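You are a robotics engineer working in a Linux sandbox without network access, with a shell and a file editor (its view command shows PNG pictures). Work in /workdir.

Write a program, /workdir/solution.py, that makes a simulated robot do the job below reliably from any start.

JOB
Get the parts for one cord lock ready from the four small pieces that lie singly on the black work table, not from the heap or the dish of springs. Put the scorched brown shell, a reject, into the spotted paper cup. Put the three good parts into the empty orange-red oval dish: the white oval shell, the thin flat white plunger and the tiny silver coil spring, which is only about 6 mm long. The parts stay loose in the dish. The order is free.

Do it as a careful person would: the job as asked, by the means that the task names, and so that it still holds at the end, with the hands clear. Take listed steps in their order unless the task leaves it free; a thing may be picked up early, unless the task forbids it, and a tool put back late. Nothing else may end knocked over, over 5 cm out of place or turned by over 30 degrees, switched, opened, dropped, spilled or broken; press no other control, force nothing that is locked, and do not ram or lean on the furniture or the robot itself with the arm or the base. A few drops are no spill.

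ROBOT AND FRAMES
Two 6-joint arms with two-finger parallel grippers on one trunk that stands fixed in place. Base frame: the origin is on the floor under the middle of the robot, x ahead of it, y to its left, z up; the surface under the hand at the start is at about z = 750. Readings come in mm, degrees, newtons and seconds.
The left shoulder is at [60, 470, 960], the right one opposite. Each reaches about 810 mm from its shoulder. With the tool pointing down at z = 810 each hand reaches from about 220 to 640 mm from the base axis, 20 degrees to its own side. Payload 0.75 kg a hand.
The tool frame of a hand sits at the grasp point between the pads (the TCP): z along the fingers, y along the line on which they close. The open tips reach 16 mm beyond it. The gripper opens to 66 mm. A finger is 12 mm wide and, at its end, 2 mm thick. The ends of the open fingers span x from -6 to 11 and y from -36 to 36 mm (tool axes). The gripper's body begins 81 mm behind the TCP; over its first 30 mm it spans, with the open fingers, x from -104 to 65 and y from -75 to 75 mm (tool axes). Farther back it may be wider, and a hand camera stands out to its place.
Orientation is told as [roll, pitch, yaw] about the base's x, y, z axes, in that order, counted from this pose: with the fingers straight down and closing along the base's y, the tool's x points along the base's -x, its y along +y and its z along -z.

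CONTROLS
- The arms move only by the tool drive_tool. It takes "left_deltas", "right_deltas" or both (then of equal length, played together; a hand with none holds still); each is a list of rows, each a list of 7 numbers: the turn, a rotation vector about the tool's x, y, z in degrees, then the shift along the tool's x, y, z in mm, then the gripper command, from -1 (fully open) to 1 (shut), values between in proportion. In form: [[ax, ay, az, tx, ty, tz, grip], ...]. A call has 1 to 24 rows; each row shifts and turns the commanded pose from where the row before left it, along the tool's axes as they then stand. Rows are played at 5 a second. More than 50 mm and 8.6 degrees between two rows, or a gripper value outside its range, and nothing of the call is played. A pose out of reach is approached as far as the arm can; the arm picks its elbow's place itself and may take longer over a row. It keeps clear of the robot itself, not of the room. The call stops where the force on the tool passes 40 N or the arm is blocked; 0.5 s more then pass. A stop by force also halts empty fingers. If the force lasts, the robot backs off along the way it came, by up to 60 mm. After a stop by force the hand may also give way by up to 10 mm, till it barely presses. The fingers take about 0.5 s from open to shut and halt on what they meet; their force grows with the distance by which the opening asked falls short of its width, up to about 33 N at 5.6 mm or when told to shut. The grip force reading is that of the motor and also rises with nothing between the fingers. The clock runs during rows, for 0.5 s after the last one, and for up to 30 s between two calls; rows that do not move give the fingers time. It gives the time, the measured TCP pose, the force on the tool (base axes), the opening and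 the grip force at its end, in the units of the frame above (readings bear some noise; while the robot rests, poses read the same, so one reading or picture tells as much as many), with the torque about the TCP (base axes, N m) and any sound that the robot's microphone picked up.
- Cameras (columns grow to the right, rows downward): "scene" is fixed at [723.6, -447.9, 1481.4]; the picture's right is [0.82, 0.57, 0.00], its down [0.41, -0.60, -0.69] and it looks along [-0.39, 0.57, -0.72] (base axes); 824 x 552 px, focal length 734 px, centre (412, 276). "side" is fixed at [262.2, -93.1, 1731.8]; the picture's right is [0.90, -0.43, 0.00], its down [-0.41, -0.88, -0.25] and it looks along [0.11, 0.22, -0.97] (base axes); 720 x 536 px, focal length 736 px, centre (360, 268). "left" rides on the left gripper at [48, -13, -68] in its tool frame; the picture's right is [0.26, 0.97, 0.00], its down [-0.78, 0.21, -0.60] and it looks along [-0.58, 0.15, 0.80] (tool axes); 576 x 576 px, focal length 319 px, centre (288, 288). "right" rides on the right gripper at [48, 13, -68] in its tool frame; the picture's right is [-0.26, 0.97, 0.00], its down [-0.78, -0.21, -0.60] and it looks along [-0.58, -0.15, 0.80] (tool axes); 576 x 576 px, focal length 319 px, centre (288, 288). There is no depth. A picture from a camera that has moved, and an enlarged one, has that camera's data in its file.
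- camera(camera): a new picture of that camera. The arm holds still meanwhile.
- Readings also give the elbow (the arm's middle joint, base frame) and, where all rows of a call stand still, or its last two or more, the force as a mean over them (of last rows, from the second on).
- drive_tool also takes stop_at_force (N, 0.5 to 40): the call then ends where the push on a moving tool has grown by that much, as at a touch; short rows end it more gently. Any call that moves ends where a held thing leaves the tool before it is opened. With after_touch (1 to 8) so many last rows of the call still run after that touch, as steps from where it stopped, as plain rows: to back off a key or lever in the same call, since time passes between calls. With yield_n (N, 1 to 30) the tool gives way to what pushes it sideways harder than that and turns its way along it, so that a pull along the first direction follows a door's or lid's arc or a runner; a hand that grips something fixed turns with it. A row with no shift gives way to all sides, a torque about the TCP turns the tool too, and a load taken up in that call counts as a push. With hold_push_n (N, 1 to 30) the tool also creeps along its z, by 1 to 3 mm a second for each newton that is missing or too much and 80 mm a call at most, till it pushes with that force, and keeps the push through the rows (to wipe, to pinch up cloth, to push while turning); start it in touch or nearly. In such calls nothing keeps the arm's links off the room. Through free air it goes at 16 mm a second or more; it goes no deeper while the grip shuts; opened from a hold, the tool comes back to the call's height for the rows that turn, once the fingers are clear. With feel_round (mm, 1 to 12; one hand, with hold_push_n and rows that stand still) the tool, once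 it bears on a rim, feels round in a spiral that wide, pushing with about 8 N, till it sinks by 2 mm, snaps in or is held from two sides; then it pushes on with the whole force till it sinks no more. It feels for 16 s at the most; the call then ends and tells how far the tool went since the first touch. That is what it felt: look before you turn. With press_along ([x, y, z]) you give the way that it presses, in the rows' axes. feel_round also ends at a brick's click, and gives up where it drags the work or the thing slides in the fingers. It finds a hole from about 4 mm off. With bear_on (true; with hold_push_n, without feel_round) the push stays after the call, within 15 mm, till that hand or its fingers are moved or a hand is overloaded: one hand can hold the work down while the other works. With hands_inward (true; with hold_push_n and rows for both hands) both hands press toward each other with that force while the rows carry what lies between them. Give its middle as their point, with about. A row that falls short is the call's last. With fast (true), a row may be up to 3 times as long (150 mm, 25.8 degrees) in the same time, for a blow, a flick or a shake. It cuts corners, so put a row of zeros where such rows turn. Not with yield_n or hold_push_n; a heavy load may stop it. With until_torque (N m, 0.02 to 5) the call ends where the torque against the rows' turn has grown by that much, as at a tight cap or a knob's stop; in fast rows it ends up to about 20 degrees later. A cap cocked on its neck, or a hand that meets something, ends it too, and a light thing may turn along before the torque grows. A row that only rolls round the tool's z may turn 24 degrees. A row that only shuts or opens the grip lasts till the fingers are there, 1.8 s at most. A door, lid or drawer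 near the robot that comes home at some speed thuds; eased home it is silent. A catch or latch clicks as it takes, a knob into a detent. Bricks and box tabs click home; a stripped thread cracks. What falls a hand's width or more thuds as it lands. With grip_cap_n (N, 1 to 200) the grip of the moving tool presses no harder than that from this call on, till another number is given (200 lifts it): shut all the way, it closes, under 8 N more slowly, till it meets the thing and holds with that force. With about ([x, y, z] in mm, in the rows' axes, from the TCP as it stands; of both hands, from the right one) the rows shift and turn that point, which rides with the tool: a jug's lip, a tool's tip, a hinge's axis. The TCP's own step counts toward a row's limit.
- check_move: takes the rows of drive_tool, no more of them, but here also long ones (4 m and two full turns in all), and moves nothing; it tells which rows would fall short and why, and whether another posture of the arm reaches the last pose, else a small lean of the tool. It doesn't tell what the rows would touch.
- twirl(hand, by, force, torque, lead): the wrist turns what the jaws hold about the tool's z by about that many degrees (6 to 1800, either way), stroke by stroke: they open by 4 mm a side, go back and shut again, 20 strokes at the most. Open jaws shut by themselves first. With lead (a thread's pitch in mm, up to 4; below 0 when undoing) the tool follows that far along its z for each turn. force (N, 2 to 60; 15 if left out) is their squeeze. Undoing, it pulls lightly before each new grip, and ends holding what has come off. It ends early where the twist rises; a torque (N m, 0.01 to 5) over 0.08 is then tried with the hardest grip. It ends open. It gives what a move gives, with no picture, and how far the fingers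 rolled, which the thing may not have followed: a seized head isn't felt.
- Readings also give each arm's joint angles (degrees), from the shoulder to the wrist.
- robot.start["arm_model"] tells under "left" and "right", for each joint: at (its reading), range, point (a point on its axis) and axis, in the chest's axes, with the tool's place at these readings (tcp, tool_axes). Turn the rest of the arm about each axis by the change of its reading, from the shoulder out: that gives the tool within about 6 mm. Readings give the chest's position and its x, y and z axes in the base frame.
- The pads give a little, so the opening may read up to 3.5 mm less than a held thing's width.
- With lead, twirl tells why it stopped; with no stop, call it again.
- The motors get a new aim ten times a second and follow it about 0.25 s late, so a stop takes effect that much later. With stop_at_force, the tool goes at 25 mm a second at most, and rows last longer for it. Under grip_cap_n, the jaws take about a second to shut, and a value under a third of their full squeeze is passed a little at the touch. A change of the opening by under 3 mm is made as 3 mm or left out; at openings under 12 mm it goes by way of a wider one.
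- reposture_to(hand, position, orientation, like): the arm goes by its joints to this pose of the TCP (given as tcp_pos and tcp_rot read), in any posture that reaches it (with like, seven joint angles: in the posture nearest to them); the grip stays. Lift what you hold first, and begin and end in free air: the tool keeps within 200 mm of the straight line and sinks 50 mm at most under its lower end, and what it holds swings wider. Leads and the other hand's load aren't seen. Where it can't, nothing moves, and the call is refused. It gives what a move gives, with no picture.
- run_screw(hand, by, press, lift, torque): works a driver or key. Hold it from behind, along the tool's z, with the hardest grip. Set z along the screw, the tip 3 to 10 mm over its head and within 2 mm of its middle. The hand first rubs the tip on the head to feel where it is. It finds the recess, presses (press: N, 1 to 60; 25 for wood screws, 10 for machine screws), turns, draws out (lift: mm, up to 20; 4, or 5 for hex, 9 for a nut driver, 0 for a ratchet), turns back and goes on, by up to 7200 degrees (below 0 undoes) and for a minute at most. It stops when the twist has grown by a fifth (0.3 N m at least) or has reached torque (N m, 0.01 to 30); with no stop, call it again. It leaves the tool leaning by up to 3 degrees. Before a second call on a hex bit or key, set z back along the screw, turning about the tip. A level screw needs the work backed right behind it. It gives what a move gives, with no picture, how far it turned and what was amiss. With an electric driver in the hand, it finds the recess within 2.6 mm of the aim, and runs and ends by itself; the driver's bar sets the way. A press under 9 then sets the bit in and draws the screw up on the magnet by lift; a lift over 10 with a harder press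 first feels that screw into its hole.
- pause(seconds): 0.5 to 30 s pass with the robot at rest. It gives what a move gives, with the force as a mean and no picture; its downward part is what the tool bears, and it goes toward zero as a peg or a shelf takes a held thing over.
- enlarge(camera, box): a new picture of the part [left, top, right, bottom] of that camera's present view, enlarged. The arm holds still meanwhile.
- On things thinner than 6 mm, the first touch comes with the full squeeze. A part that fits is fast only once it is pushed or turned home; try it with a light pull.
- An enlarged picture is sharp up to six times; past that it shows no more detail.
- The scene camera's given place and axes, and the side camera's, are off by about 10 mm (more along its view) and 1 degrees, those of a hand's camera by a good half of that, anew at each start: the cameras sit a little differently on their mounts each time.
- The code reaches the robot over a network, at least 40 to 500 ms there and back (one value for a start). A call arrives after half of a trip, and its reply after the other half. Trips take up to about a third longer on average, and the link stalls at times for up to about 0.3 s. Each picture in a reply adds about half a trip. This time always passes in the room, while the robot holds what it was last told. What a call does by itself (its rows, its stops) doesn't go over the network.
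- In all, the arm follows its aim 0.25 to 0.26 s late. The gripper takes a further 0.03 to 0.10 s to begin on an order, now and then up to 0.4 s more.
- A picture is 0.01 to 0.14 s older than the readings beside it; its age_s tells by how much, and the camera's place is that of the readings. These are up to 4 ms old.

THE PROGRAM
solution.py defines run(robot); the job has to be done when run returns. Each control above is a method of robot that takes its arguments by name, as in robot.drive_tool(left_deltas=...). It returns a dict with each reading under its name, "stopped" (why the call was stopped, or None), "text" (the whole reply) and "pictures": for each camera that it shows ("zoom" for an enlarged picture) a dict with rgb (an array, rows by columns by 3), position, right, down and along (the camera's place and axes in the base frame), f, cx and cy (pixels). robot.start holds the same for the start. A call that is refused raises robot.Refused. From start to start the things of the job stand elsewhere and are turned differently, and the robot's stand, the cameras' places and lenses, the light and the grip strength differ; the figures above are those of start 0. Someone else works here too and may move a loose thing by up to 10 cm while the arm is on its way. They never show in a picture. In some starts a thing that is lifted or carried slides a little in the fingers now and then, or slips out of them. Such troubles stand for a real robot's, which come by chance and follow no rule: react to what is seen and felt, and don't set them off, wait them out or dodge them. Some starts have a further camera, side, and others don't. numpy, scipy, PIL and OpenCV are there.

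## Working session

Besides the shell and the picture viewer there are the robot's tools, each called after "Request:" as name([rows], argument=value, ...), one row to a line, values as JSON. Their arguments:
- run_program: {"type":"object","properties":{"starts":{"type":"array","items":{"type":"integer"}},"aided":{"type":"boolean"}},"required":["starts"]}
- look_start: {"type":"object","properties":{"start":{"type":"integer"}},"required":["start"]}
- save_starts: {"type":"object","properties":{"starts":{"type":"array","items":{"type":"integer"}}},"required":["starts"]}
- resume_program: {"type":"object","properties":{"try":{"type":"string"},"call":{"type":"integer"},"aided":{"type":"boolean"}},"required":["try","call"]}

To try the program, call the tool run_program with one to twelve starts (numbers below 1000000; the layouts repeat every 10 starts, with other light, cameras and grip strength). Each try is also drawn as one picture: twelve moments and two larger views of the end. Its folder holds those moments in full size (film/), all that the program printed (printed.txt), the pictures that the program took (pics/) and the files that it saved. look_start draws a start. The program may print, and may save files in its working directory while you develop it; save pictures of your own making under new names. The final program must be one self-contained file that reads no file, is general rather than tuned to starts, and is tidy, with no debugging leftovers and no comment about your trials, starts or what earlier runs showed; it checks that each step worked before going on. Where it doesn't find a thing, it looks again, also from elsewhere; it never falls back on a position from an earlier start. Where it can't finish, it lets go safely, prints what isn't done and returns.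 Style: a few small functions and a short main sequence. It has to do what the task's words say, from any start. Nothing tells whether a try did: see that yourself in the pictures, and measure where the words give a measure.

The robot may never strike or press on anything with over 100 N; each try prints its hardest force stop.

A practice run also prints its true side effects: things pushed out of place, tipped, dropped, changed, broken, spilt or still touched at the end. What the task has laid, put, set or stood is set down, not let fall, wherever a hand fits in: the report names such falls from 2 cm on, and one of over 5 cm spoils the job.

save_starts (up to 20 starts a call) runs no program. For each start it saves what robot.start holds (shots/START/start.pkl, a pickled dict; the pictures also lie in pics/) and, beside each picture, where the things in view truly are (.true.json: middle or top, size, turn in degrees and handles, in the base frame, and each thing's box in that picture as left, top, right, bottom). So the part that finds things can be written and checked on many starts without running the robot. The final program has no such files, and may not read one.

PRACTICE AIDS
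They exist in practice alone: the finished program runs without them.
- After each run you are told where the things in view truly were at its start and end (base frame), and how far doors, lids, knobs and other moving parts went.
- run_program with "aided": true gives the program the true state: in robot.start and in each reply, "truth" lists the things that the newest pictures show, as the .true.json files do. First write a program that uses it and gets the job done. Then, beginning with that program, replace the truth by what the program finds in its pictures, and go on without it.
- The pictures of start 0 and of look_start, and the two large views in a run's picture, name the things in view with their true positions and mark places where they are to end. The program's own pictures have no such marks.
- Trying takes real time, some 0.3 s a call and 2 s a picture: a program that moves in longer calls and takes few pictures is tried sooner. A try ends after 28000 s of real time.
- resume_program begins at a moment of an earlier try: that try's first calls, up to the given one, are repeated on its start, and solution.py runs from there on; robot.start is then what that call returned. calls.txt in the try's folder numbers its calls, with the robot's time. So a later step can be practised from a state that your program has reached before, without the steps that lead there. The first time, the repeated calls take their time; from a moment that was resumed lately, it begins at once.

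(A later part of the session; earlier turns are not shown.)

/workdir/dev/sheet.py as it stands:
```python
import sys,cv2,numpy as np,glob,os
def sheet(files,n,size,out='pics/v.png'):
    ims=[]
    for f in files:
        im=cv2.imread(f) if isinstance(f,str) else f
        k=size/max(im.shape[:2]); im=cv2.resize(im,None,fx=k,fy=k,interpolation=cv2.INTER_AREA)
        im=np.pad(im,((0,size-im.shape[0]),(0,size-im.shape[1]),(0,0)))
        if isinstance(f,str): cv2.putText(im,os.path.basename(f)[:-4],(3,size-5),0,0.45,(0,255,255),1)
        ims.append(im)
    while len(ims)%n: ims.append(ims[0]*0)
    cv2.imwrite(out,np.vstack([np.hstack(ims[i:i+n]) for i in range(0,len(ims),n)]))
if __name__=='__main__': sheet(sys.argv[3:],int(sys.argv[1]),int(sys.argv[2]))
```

Request:
run_program(starts=[50170,61281,72392,83403,94514,15625,26736,37847,48958,59069,70175,81283])

```text
start 50170: the program ran to its end; ended at 400 s after 337 calls; force stops 0; side effects: none; picture: runs/025_start50170/film.png
truly, at the start (base frame, mm): scorched reject shell middle [550.0, 30.0, 754.0], turned 90.0 degrees; spotted paper cup middle [600.0, 116.0, 788.0], turned -15.0 degrees; cord lock shell middle [370.0, 120.0, 754.0], turned 180.0 degrees; orange dish middle [426.0, -56.0, 763.0], turned -89.0 degrees; cord lock plunger middle [290.0, -110.0, 752.0], turned 0.0 degrees; bench scale tare button middle [534.0, -185.0, 769.0], slid to -0.0 (shut 0.0, open 2.0); bench scale middle [620.0, -130.0, 759.0], turned -90.0 degrees; parts scoop middle [598.0, -262.0, 771.0], turned 180.0 degrees
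truly, at the end (base frame, mm): scorched reject shell middle [599.0, 112.0, 758.0], turned 146.0 degrees; spotted paper cup middle [599.0, 116.0, 788.0], turned -13.0 degrees; cord lock shell middle [423.0, -14.0, 758.0], turned 153.0 degrees; orange dish middle [426.0, -52.0, 763.0], turned -89.0 degrees; cord lock plunger middle [426.0, -88.0, 756.0], turned -1.0 degrees; small spring middle [426.0, -58.0, 755.0], turned 90.0 degrees; spring stock bag middle [572.0, -445.0, 761.0]; shell stock bag middle [569.0, -552.0, 766.0]; bench scale tare button middle [534.0, -185.0, 769.0], slid to -0.0 (shut 0.0, open 2.0); parts scoop middle [598.0, -262.0, 771.0], turned 180.0 degrees; plastic tub middle [605.0, -650.0, 793.0], turned 90.0 degrees
truly, parts that move: bench scale tare button slides from 0 (shut) to 2 (open) mm: -0 at the start, -0 to -0 on the way, -0 at the end; work lamp switch slides from 0 (shut) to 2 (open) mm: -0 at the start, -0 to -0 on the way, -0 at the end
All four pieces are in place.

start 61281: the program ran to its end; ended at 321 s after 278 calls; force stops 0; side effects: none; picture: runs/025_start61281/film.png
truly, at the start (base frame, mm): scorched reject shell middle [500.0, 80.0, 754.0], turned 90.0 degrees; spotted paper cup middle [436.0, 232.0, 788.0], turned 27.0 degrees; cord lock shell middle [320.0, 170.0, 754.0], turned 180.0 degrees; orange dish middle [338.0, -74.0, 763.0], turned 82.0 degrees; cord lock plunger middle [240.0, -60.0, 752.0], turned 0.0 degrees; bench scale tare button middle [484.0, -135.0, 769.0], slid to -0.0 (shut 0.0, open 2.0); bench scale middle [570.0, -80.0, 759.0], turned -90.0 degrees; parts scoop middle [548.0, -212.0, 771.0], turned 180.0 degrees; spring stock bag middle [522.0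, -395.0, 761.0]
truly, at the end (base frame, mm): scorched reject shell middle [433.0, 238.0, 758.0], turned 86.0 degrees; spotted paper cup middle [434.0, 232.0, 788.0], turned 25.0 degrees; cord lock shell middle [342.0, -35.0, 758.0], turned 173.0 degrees; orange dish middle [339.0, -73.0, 763.0], turned 82.0 degrees; cord lock plunger middle [335.0, -108.0, 756.0], turned 0.0 degrees; small spring middle [335.0, -82.0, 755.0], turned 90.0 degrees; spring stock bag middle [522.0, -395.0, 761.0]; shell stock bag middle [519.0, -502.0, 766.0]; plastic tub middle [555.0, -600.0, 793.0], turned 90.0 degrees; parts scoop middle [548.0, -212.0, 771.0], turned 180.0 degrees; bench scale tare button middle [484.0, -135.0, 769.0], slid to -0.0 (shut 0.0, open 2.0); clear cup middle [655.0, -415.0, 785.0], turned 90.0 degrees; lid middle [280.0, -800.0, 809.0], turned 90.0 degrees; cord lock plunger middle [630.0, -576.0, 752.0], turned 50.0 degrees; lidded box middle [280.0, -800.0, 780.0], turned 90.0 degrees
truly, parts that move: bench scale tare button slides from 0 (shut) to 2 (open) mm: -0 at the start, -0 to -0 on the way, -0 at the end; work lamp switch slides from 0 (shut) to 2 (open) mm: -0 at the start, -0 to -0 on the way, -0 at the end
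All four pieces are in place.

start 72392: the program ran to its end; ended at 387 s after 330 calls; force stops 0; side effects: none; picture: runs/025_start72392/film.png
truly, at the start (base frame, mm): scorched reject shell middle [500.0, 130.0, 754.0], turned 90.0 degrees; spotted paper cup middle [429.0, 149.0, 788.0], turned -114.0 degrees; cord lock shell middle [320.0, 220.0, 754.0], turned 180.0 degrees; orange dish middle [327.0, -42.0, 763.0], turned 91.0 degrees; cord lock plunger middle [240.0, -10.0, 752.0], turned 0.0 degrees; bench scale tare button middle [484.0, -85.0, 769.0], slid to -0.0 (shut 0.0, open 2.0); parts scoop middle [548.0, -162.0, 771.0], turned 180.0 degrees; bench scale middle [570.0, -30.0, 759.0], turned -90.0 degrees; spring stock bag middle [522.0, -345.0, 761.0]; work lamp middle [730.0, 111.0, 978.0], turned 0.0 degrees
truly, at the end (base frame, mm): scorched reject shell middle [418.0, 151.0, 758.0], turned 178.0 degrees; spotted paper cup middle [429.0, 149.0, 788.0], turned -114.0 degrees; cord lock shell middle [325.0, -3.0, 758.0], turned 180.0 degrees; orange dish middle [327.0, -43.0, 763.0], turned 91.0 degrees; cord lock plunger middle [330.0, -86.0, 756.0], turned -7.0 degrees; small spring middle [323.0, -40.0, 755.0], turned 93.0 degrees; shell stock bag middle [519.0, -452.0, 766.0]; spring stock bag middle [522.0, -345.0, 761.0]; plastic tub middle [555.0, -550.0, 793.0], turned 90.0 degrees; lid middle [280.0, -750.0, 809.0], turned 90.0 degrees; lidded box middle [280.0, -750.0, 780.0], turned 90.0 degrees; clear cup middle [655.0, -365.0, 785.0], turned 90.0 degrees; cord lock plunger middle [630.0, -526.0, 752.0], turned 50.0 degrees; parts scoop middle [548.0, -162.0, 771.0], turned 180.0 degrees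; cord lock plunger middle [635.0, -567.0, 752.0], turned 70.0 degrees; bench scale tare button middle [484.0, -85.0, 769.0], slid to -0.0 (shut 0.0, open 2.0)
truly, parts that move: bench scale tare button slides from 0 (shut) to 2 (open) mm: -0 at the start, -0 to -0 on the way, -0 at the end; work lamp switch slides from 0 (shut) to 2 (open) mm: -0 at the start, -0 to -0 on the way, -0 at the end
All four pieces are in place.

start 83403: the program ran to its end; ended at 347 s after 289 calls; force stops 0; side effects: none; picture: runs/025_start83403/film.png
truly, at the start (base frame, mm): scorched reject shell middle [500.0, 80.0, 754.0], turned 90.0 degrees; spotted paper cup middle [579.0, 196.0, 788.0], turned -172.0 degrees; cord lock shell middle [320.0, 170.0, 754.0], turned 180.0 degrees; orange dish middle [380.0, -20.0, 763.0], turned 90.0 degrees; cord lock plunger middle [240.0, -60.0, 752.0], turned 0.0 degrees; bench scale tare button middle [484.0, -135.0, 769.0], slid to -0.0 (shut 0.0, open 2.0); bench scale middle [570.0, -80.0, 759.0], turned -90.0 degrees; parts scoop middle [548.0, -212.0, 771.0], turned 180.0 degrees; spring stock bag middle [522.0, -395.0, 761.0]
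truly, at the end (base frame, mm): scorched reject shell middle [582.0, 196.0, 758.0], turned -17.0 degrees; spotted paper cup middle [579.0, 196.0, 788.0], turned -171.0 degrees; cord lock shell middle [377.0, 22.0, 758.0], turned 174.0 degrees; orange dish middle [380.0, -20.0, 763.0], turned 90.0 degrees; cord lock plunger middle [382.0, -55.0, 756.0], turned 0.0 degrees; small spring middle [374.0, -25.0, 755.0], turned 91.0 degrees; spring stock bag middle [522.0, -395.0, 761.0]; shell stock bag middle [519.0, -502.0, 766.0]; plastic tub middle [555.0, -600.0, 793.0], turned 90.0 degrees; parts scoop middle [548.0, -212.0, 771.0], turned 180.0 degrees; bench scale tare button middle [484.0, -135.0, 769.0], slid to -0.0 (shut 0.0, open 2.0); clear cup middle [655.0, -415.0, 785.0], turned 90.0 degrees; cord lock plunger middle [630.0, -576.0, 752.0], turned 50.0 degrees
truly, parts that move: bench scale tare button slides from 0 (shut) to 2 (open) mm: -0 at the start, -0 to -0 on the way, -0 at the end; work lamp switch slides from 0 (shut) to 2 (open) mm: -0 at the start, -0 to -0 on the way, -0 at the end
All four pieces are in place.

start 94514: the program ran to its end; ended at 392 s after 276 calls; force stops 0; side effects: none; picture: runs/025_start94514/film.png
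truly, at the start (base frame, mm): scorched reject shell middle [550.0, 130.0, 754.0], turned 90.0 degrees; spotted paper cup middle [612.0, 272.0, 788.0], turned 82.0 degrees; cord lock shell middle [370.0, 220.0, 754.0], turned 180.0 degrees; orange dish middle [430.0, 30.0, 763.0], turned 90.0 degrees; cord lock plunger middle [290.0, -10.0, 752.0], turned 0.0 degrees; bench scale tare button middle [534.0, -85.0, 769.0], slid to -0.0 (shut 0.0, open 2.0); bench scale middle [620.0, -30.0, 759.0], turned -90.0 degrees; parts scoop middle [598.0, -162.0, 771.0], turned 180.0 degrees
truly, at the end (base frame, mm): scorched reject shell middle [616.0, 275.0, 758.0], turned -5.0 degrees; spotted paper cup middle [610.0, 273.0, 788.0], turned 81.0 degrees; cord lock shell middle [426.0, 71.0, 758.0], turned 180.0 degrees; orange dish middle [429.0, 29.0, 763.0], turned 90.0 degrees; cord lock plunger middle [428.0, -7.0, 756.0], turned 7.0 degrees; small spring middle [428.0, 31.0, 755.0], turned 61.0 degrees; shell stock bag middle [569.0, -452.0, 766.0]; spring stock bag middle [572.0, -345.0, 761.0]; lid middle [330.0, -750.0, 809.0], turned 90.0 degrees; plastic tub middle [605.0, -550.0, 793.0], turned 90.0 degrees; lidded box middle [330.0, -750.0, 780.0], turned 90.0 degrees
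truly, parts that move: bench scale tare button slides from 0 (shut) to 2 (open) mm: -0 at the start, -0 to -0 on the way, -0 at the end; work lamp switch slides from 0 (shut) to 2 (open) mm: -0 at the start, -0 to -0 on the way, -0 at the end
All four pieces are in place.

start 15625: the program ran to its end; ended at 311 s after 279 calls; force stops 0; side effects: none; picture: runs/025_start15625/film.png
truly, at the start (base frame, mm): scorched reject shell middle [500.0, 130.0, 754.0], turned 90.0 degrees; spotted paper cup middle [544.0, 250.0, 788.0], turned 152.0 degrees; cord lock shell middle [320.0, 220.0, 754.0], turned -180.0 degrees; orange dish middle [364.0, 36.0, 763.0], turned 90.0 degrees; cord lock plunger middle [240.0, -10.0, 752.0], turned 0.0 degrees; bench scale tare button middle [484.0, -85.0, 769.0], slid to -0.0 (shut 0.0, open 2.0); bench scale middle [570.0, -30.0, 759.0], turned -90.0 degrees; parts scoop middle [548.0, -162.0, 771.0], turned -180.0 degrees; work lamp middle [730.0, 111.0, 978.0], turned 0.0 degrees; spring stock bag middle [522.0, -345.0, 761.0]
truly, at the end (base frame, mm): scorched reject shell middle [541.0, 247.0, 758.0], turned 88.0 degrees; spotted paper cup middle [543.0, 250.0, 788.0], turned 152.0 degrees; cord lock shell middle [361.0, 81.0, 758.0], turned -180.0 degrees; orange dish middle [365.0, 39.0, 763.0], turned 90.0 degrees; cord lock plunger middle [364.0, 4.0, 756.0], turned 18.0 degrees; small spring middle [361.0, 41.0, 755.0], turned 89.0 degrees; shell stock bag middle [519.0, -451.0, 766.0]; spring stock bag middle [522.0, -345.0, 761.0]; plastic tub middle [555.0, -550.0, 793.0], turned 90.0 degrees; lid middle [280.0, -750.0, 809.0], turned 90.0 degrees; lidded box middle [280.0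, -750.0, 780.0], turned 90.0 degrees; clear cup middle [655.0, -365.0, 785.0], turned 90.0 degrees; cord lock plunger middle [630.0, -526.0, 752.0], turned 50.0 degrees; parts scoop middle [548.0, -162.0, 771.0], turned -180.0 degrees; cord lock plunger middle [635.0, -566.0, 752.0], turned 70.0 degrees; bench scale tare button middle [484.0, -85.0, 769.0], slid to -0.0 (shut 0.0, open 2.0)
truly, parts that move: bench scale tare button slides from 0 (shut) to 2 (open) mm: -0 at the start, -0 to -0 on the way, -0 at the end; work lamp switch slides from 0 (shut) to 2 (open) mm: -0 at the start, -0 to -0 on the way, -0 at the end
All four pieces are in place.

start 26736: the program ran to its end; ended at 409 s after 321 calls; force stops 0; side effects: none; picture: runs/025_start26736/film.png
truly, at the start (base frame, mm): scorched reject shell middle [500.0, 80.0, 754.0], turned 90.0 degrees; spotted paper cup middle [524.0, 179.0, 788.0], turned 141.0 degrees; cord lock shell middle [320.0, 170.0, 754.0], turned 180.0 degrees; orange dish middle [380.0, -20.0, 763.0], turned 90.0 degrees; cord lock plunger middle [240.0, -60.0, 752.0], turned 0.0 degrees; bench scale tare button middle [484.0, -135.0, 769.0], slid to -0.0 (shut 0.0, open 2.0); bench scale middle [570.0, -80.0, 759.0], turned -90.0 degrees; parts scoop middle [548.0, -212.0, 771.0], turned 180.0 degrees; spring stock bag middle [522.0, -395.0, 761.0]
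truly, at the end (base frame, mm): scorched reject shell middle [575.0, 116.0, 758.0], turned 143.0 degrees; spotted paper cup middle [580.0, 116.0, 788.0], turned 141.0 degrees; cord lock shell middle [377.0, 21.0, 758.0], turned 168.0 degrees; orange dish middle [380.0, -20.0, 763.0], turned 90.0 degrees; cord lock plunger middle [381.0, -55.0, 756.0], turned 1.0 degrees; small spring middle [378.0, -25.0, 755.0], turned 91.0 degrees; spring stock bag middle [522.0, -395.0, 761.0]; shell stock bag middle [519.0, -502.0, 766.0]; plastic tub middle [555.0, -600.0, 793.0], turned 90.0 degrees; parts scoop middle [548.0, -212.0, 771.0], turned 180.0 degrees; bench scale tare button middle [484.0, -135.0, 769.0], slid to -0.0 (shut 0.0, open 2.0); clear cup middle [655.0, -415.0, 785.0], turned 90.0 degrees; cord lock plunger middle [630.0, -576.0, 752.0], turned 50.0 degrees
truly, parts that move: bench scale tare button slides from 0 (shut) to 2 (open) mm: -0 at the start, -0 to -0 on the way, -0 at the end; work lamp switch slides from 0 (shut) to 2 (open) mm: -0 at the start, -0 to -0 on the way, -0 at the end
With the reject: the left arm was stopped: stopped in row 1 (left hand): the held thing left the tool; the commanded pose is now the measured one.
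All four pieces are in place.

start 37847: the program ran to its end; ended at 308 s after 281 calls; force stops 0; side effects: none; picture: runs/025_start37847/film.png
truly, at the start (base frame, mm): scorched reject shell middle [550.0, 30.0, 754.0], turned 90.0 degrees; spotted paper cup middle [591.0, 124.0, 788.0], turned 31.0 degrees; cord lock shell middle [370.0, 120.0, 754.0], turned 180.0 degrees; orange dish middle [430.0, -70.0, 763.0], turned 90.0 degrees; cord lock plunger middle [290.0, -110.0, 752.0], turned 0.0 degrees; bench scale tare button middle [534.0, -185.0, 769.0], slid to -0.0 (shut 0.0, open 2.0); bench scale middle [620.0, -130.0, 759.0], turned -90.0 degrees; parts scoop middle [598.0, -262.0, 771.0], turned 180.0 degrees
truly, at the end (base frame, mm): scorched reject shell middle [539.0, 159.0, 758.0], turned 90.0 degrees; spotted paper cup middle [546.0, 156.0, 788.0], turned 30.0 degrees; cord lock shell middle [430.0, -30.0, 758.0], turned 131.0 degrees; orange dish middle [431.0, -72.0, 763.0], turned 90.0 degrees; cord lock plunger middle [426.0, -112.0, 756.0], turned 0.0 degrees; small spring middle [427.0, -79.0, 755.0], turned 89.0 degrees; spring stock bag middle [572.0, -445.0, 761.0]; shell stock bag middle [569.0, -552.0, 766.0]; bench scale tare button middle [534.0, -185.0, 769.0], slid to -0.0 (shut 0.0, open 2.0); parts scoop middle [598.0, -262.0, 771.0], turned 180.0 degrees; plastic tub middle [605.0, -650.0, 793.0], turned 90.0 degrees
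truly, parts that move: bench scale tare button slides from 0 (shut) to 2 (open) mm: -0 at the start, -0 to -0 on the way, -0 at the end; work lamp switch slides from 0 (shut) to 2 (open) mm: -0 at the start, -0 to -0 on the way, -0 at the end
All four pieces are in place.

start 48958: the program ran to its end; ended at 308 s after 284 calls; force stops 0; side effects: none; picture: runs/025_start48958/film.png
truly, at the start (base frame, mm): scorched reject shell middle [500.0, 80.0, 754.0], turned 90.0 degrees; spotted paper cup middle [537.0, 211.0, 788.0], turned -54.0 degrees; cord lock shell middle [320.0, 170.0, 754.0], turned 180.0 degrees; orange dish middle [343.0, -5.0, 763.0], turned 86.0 degrees; cord lock plunger middle [240.0, -60.0, 752.0], turned 0.0 degrees; bench scale tare button middle [484.0, -135.0, 769.0], slid to -0.0 (shut 0.0, open 2.0); bench scale middle [570.0, -80.0, 759.0], turned -90.0 degrees; parts scoop middle [548.0, -212.0, 771.0], turned 180.0 degrees; work lamp middle [730.0, 61.0, 978.0], turned 0.0 degrees; spring stock bag middle [522.0, -395.0, 761.0]
truly, at the end (base frame, mm): scorched reject shell middle [451.0, 162.0, 758.0], turned 90.0 degrees; spotted paper cup middle [456.0, 161.0, 788.0], turned -54.0 degrees; cord lock shell middle [340.0, 35.0, 758.0], turned 180.0 degrees; orange dish middle [343.0, -3.0, 763.0], turned 86.0 degrees; cord lock plunger middle [342.0, -41.0, 756.0], turned 1.0 degrees; small spring middle [338.0, -10.0, 755.0], turned 91.0 degrees; spring stock bag middle [522.0, -395.0, 761.0]; shell stock bag middle [519.0, -502.0, 766.0]; plastic tub middle [555.0, -600.0, 793.0], turned 90.0 degrees; parts scoop middle [548.0, -212.0, 771.0], turned 180.0 degrees; bench scale tare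 button middle [484.0, -135.0, 769.0], slid to -0.0 (shut 0.0, open 2.0); clear cup middle [655.0, -415.0, 785.0], turned 90.0 degrees; cord lock plunger middle [630.0, -576.0, 752.0], turned 50.0 degrees
truly, parts that move: bench scale tare button slides from 0 (shut) to 2 (open) mm: -0 at the start, -0 to -0 on the way, -0 at the end; work lamp switch slides from 0 (shut) to 2 (open) mm: -0 at the start, -0 to -0 on the way, -0 at the end
All four pieces are in place.

start 59069: the program ran to its end; ended at 326 s after 285 calls; force stops 0; side effects: none; picture: runs/025_start59069/film.png
truly, at the start (base frame, mm): scorched reject shell middle [550.0, 30.0, 754.0], turned 90.0 degrees; spotted paper cup middle [617.0, 42.0, 788.0], turned -177.0 degrees; cord lock shell middle [370.0, 120.0, 754.0], turned 180.0 degrees; orange dish middle [430.0, -70.0, 763.0], turned 90.0 degrees; cord lock plunger middle [290.0, -110.0, 752.0], turned 0.0 degrees; bench scale tare button middle [534.0, -185.0, 769.0], slid to -0.0 (shut 0.0, open 2.0); bench scale middle [620.0, -130.0, 759.0], turned -90.0 degrees; parts scoop middle [598.0, -262.0, 771.0], turned 180.0 degrees
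truly, at the end (base frame, mm): scorched reject shell middle [636.0, 122.0, 758.0], turned 130.0 degrees; spotted paper cup middle [633.0, 126.0, 788.0], turned -175.0 degrees; cord lock shell middle [425.0, -28.0, 758.0], turned 132.0 degrees; orange dish middle [430.0, -70.0, 763.0], turned 90.0 degrees; cord lock plunger middle [429.0, -108.0, 756.0], turned 0.0 degrees; small spring middle [428.0, -75.0, 755.0], turned 90.0 degrees; spring stock bag middle [572.0, -445.0, 761.0]; shell stock bag middle [569.0, -552.0, 766.0]; bench scale tare button middle [534.0, -185.0, 769.0], slid to -0.0 (shut 0.0, open 2.0); parts scoop middle [598.0, -262.0, 771.0], turned 180.0 degrees; plastic tub middle [605.0, -650.0, 793.0], turned 90.0 degrees
truly, parts that move: bench scale tare button slides from 0 (shut) to 2 (open) mm: -0 at the start, -0 to -0 on the way, -0 at the end; work lamp switch slides from 0 (shut) to 2 (open) mm: -0 at the start, -0 to -0 on the way, -0 at the end
All four pieces are in place.

start 70175: the program ran to its end; ended at 323 s after 271 calls; force stops 0; side effects: none; picture: runs/025_start70175/film.png
truly, at the start (base frame, mm): scorched reject shell middle [500.0, 130.0, 754.0], turned 90.0 degrees; spotted paper cup middle [544.0, 250.0, 788.0], turned 152.0 degrees; cord lock shell middle [320.0, 220.0, 754.0], turned -180.0 degrees; orange dish middle [364.0, 36.0, 763.0], turned 90.0 degrees; cord lock plunger middle [240.0, -10.0, 752.0], turned 0.0 degrees; bench scale tare button middle [484.0, -85.0, 769.0], slid to -0.0 (shut 0.0, open 2.0); bench scale middle [570.0, -30.0, 759.0], turned -90.0 degrees; parts scoop middle [548.0, -162.0, 771.0], turned -180.0 degrees; spring stock bag middle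 [522.0, -345.0, 761.0]
truly, at the end (base frame, mm): scorched reject shell middle [540.0, 245.0, 758.0], turned 91.0 degrees; spotted paper cup middle [542.0, 249.0, 788.0], turned 152.0 degrees; cord lock shell middle [362.0, 75.0, 758.0], turned -179.0 degrees; orange dish middle [364.0, 36.0, 763.0], turned 90.0 degrees; cord lock plunger middle [362.0, -3.0, 756.0], turned 6.0 degrees; small spring middle [363.0, 35.0, 755.0], turned 89.0 degrees; shell stock bag middle [519.0, -451.0, 766.0]; spring stock bag middle [522.0, -345.0, 761.0]; plastic tub middle [555.0, -550.0, 793.0], turned 90.0 degrees; lidded box middle [280.0, -750.0, 780.0], turned 90.0 degrees; clear cup middle [655.0, -365.0, 785.0], turned 90.0 degrees; cord lock plunger middle [630.0, -526.0, 752.0], turned 50.0 degrees; parts scoop middle [548.0, -162.0, 771.0], turned -180.0 degrees; bench scale tare button middle [484.0, -85.0, 769.0], slid to -0.0 (shut 0.0, open 2.0)
truly, parts that move: bench scale tare button slides from 0 (shut) to 2 (open) mm: -0 at the start, -0 to -0 on the way, -0 at the end; work lamp switch slides from 0 (shut) to 2 (open) mm: -0 at the start, -0 to -0 on the way, -0 at the end
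All four pieces are in place.

start 81283: the program ran to its end; ended at 391 s after 283 calls; force stops 0; side effects: none; picture: runs/025_start81283/film.png
truly, at the start (base frame, mm): scorched reject shell middle [500.0, 80.0, 754.0], turned 90.0 degrees; spotted paper cup middle [579.0, 196.0, 788.0], turned -172.0 degrees; cord lock shell middle [320.0, 170.0, 754.0], turned 180.0 degrees; orange dish middle [380.0, -20.0, 763.0], turned 90.0 degrees; cord lock plunger middle [240.0, -60.0, 752.0], turned 0.0 degrees; bench scale tare button middle [484.0, -135.0, 769.0], slid to -0.0 (shut 0.0, open 2.0); bench scale middle [570.0, -80.0, 759.0], turned -90.0 degrees; parts scoop middle [548.0, -212.0, 771.0], turned 180.0 degrees; spring stock bag middle [522.0, -395.0, 761.0]
truly, at the end (base frame, mm): scorched reject shell middle [586.0, 194.0, 758.0], turned -23.0 degrees; spotted paper cup middle [578.0, 196.0, 788.0], turned -173.0 degrees; cord lock shell middle [377.0, 21.0, 758.0], turned 174.0 degrees; orange dish middle [380.0, -20.0, 763.0], turned 90.0 degrees; cord lock plunger middle [378.0, -59.0, 756.0], turned 0.0 degrees; small spring middle [377.0, -27.0, 755.0], turned 91.0 degrees; spring stock bag middle [522.0, -395.0, 761.0]; shell stock bag middle [519.0, -502.0, 766.0]; plastic tub middle [555.0, -600.0, 793.0], turned 90.0 degrees; parts scoop middle [548.0, -212.0, 771.0], turned 180.0 degrees; bench scale tare button middle [484.0, -135.0, 769.0], slid to -0.0 (shut 0.0, open 2.0); clear cup middle [655.0, -415.0, 785.0], turned 90.0 degrees; lid middle [280.0, -800.0, 809.0], turned 90.0 degrees; lidded box middle [280.0, -800.0, 780.0], turned 90.0 degrees; cord lock plunger middle [630.0, -576.0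, 752.0], turned 50.0 degrees
truly, parts that move: bench scale tare button slides from 0 (shut) to 2 (open) mm: -0 at the start, -0 to -0 on the way, -0 at the end; work lamp switch slides from 0 (shut) to 2 (open) mm: -0 at the start, -0 to -0 on the way, -0 at the end
All four pieces are in place.
```

```bash
cd /workdir; d=runs/025_start26736; awk '{printf "%s", ($4=="drive_tool")?".":($4=="camera"?"C":"z")} END{print ""}' $d/calls.txt; ls $d/pics | grep png | tr '\n' ' '; echo; python3 dev/sheet.py 4 400 $(ls $d/pics/*.png | awk -F/ '{n=$NF+0} n>=228 && n<=325' | head -16)
cmp solution.py dev/final_b.py && cmp solution.py $d/solution.py && echo same; grep -nE "open\(|pickle|truth|\.load|imwrite|imread|sleep" solution.py; grep -n "#" solution.py | grep -v "# ----"; grep -n "print" solution.py
```

```text
...C.C.C.C.C.C.C..z...C.C.C.C.C.C.C..z...C..Cz...z...................C...................Cz..C...Cz...z...................C.....................Cz...C..Cz...z.......................C.....................Cz...C..Cz....z..................C...Cz...Cz...z........................C..C.........................C..Cz..Cz..Cz..C.
000_left.png 000_right.png 000_scene.png 000_side.png 005_right.png 007_right.png 010_right.png 012_right.png 014_right.png 017_right.png 020_right.png 024_zoom.png 029_left.png 032_left.png 034_left.png 037_left.png 039_left.png 042_left.png 044_left.png 048_zoom.png 053_left.png 057_left.png 058_zoom.png 063_zoom.png 087_left.png 110_left.png 111_zoom.png 114_left.png 119_right.png 120_zoom.png 125_zoom.png 147_right.png 171_right.png 172_zoom.png 177_right.png 181_right.png 182_zoom.png 186_zoom.png 212_right.png 236_right.png 237_zoom.png 242_left.png 245_left.png 246_zoom.png 252_zoom.png 272_left.png 277_left.png 278_zoom.png 282_left.png 283_zoom.png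 287_zoom.png 314_left.png 317_left.png 345_left.png 348_left.png 349_zoom.png 352_left.png 353_zoom.png 356_left.png 357_zoom.png 361_left.png 
same
19:WORK_MIDDLE, WORK_HALF = np.array([440.0, 50.0]), 300.0  # the square of the table that is searched
20:SHELF_EDGE, SHELF_HEIGHT, FAR_EDGE = 172.0, 83.0, 700.0  # the arms' own stand, and where the lamp begins
23:DISH_AXES, DISH_HEIGHT, DISH_FLOOR = np.array([117.0, 69.0]), 27.0, 4.0  # the rim's half axes
24:CUP_RIM, CUP_FOOT, CUP_HEIGHT = 36.0, 25.5, 75.0  # rim and foot as radii
27:DOWN = np.diag([-1.0, 1.0, -1.0])  # the tool's axes with the fingers straight down
28:TIP = np.array([3.0, 0.0, 16.0])  # the point between the finger ends, in the tool's axes
31:CARRY_HEIGHT, OVER_CUP, TRAVEL_HEIGHT, CUP_SIGHT = 44.0, 102.0, 115.0, 160.0  # of the fingertips over the table
34:Piece = namedtuple("Piece", "name xy widths strength")  # widths: one for each of BEARINGS
292:        rim &= wall_shows | (outer < np.log(235))  # against something white the rim does not show
359:        self.tried = []  # the plans of its grasps so far
496:# All attitudes on offer; a plan takes the one that costs least.
621:SURVEY = (  # for the left arm: x and y of the place looked at, its distance from the fingertips, the yaw
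870:    mild = min(44 / (norm(plan.aim[:2]) + 1), 1)  # leaning more, the camera would see the cup edge-on
932:        for _ in range(2):  # the second round makes sure that everything has stayed in place
924:            print(f"With the {name}: {trouble}.")
935:        print(f"Giving up: {trouble}.")
939:    print("Not in place: " + ", ".join(undone) if undone else "All four pieces are in place.")
```

View /workdir/pics/v.png

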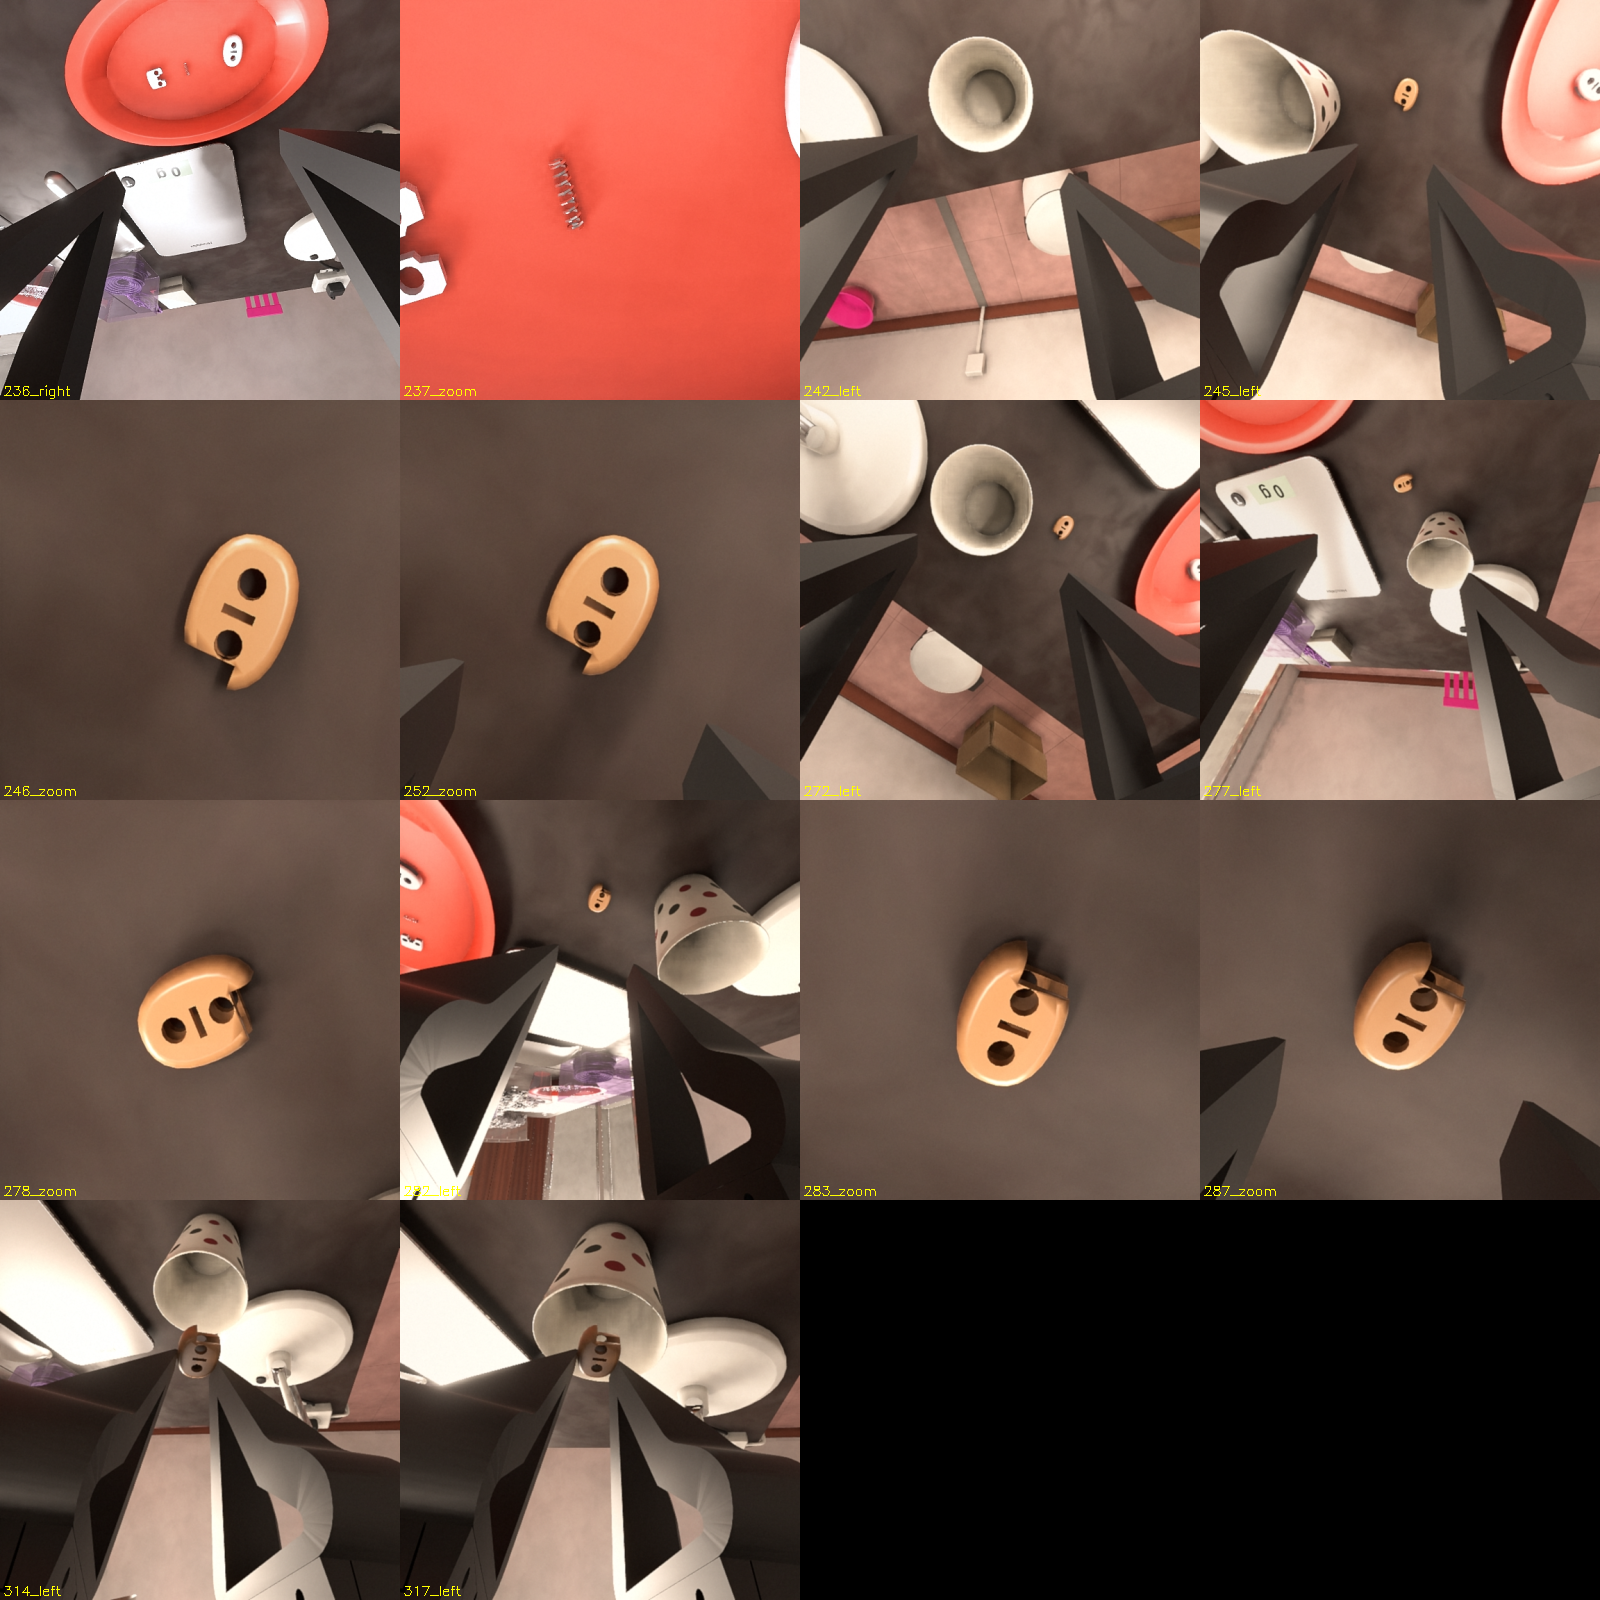

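View /workdir/runs/025_start26736/film.png

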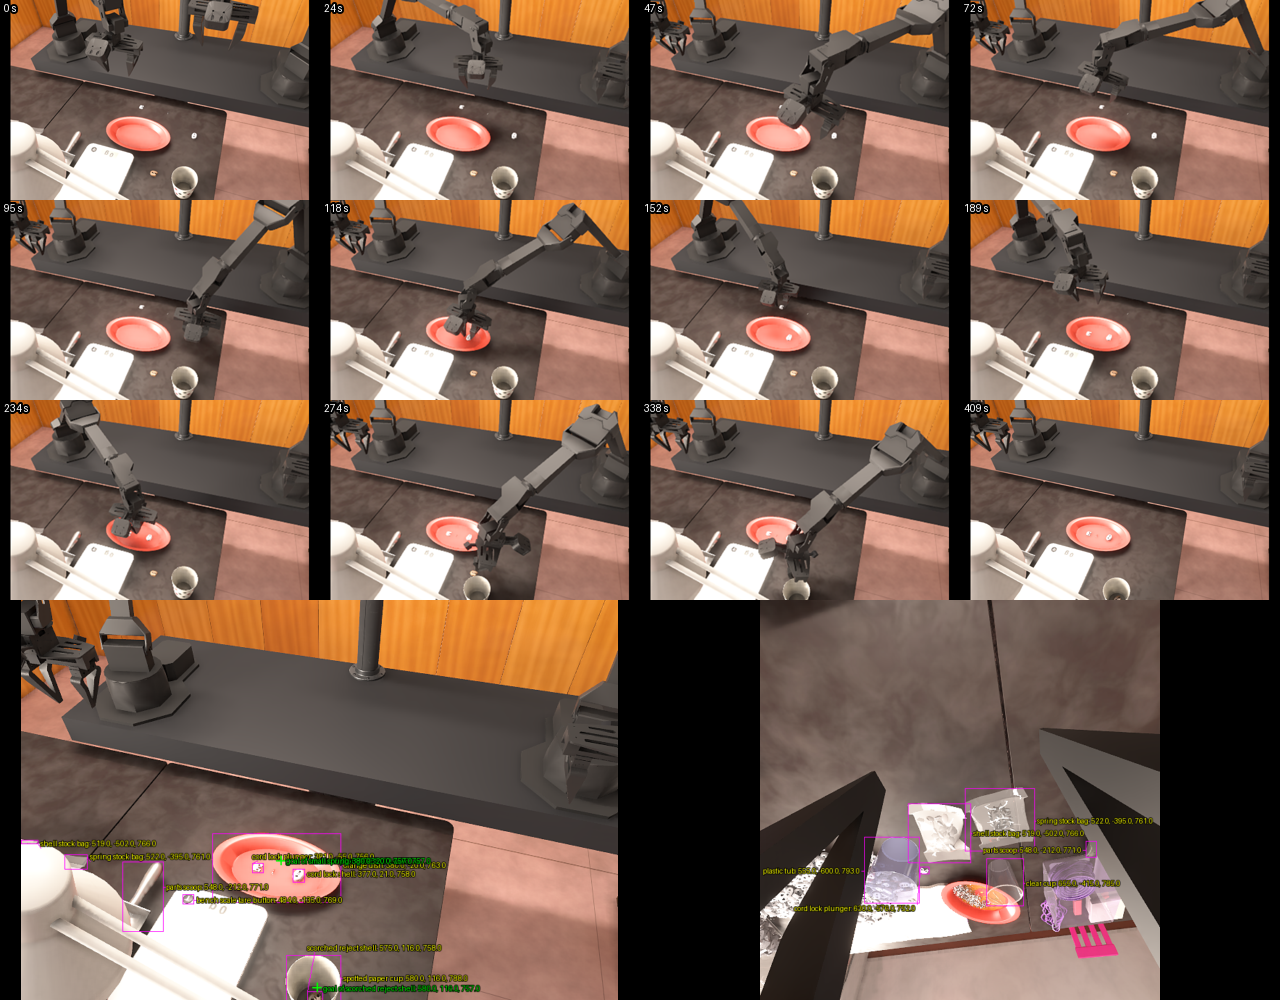

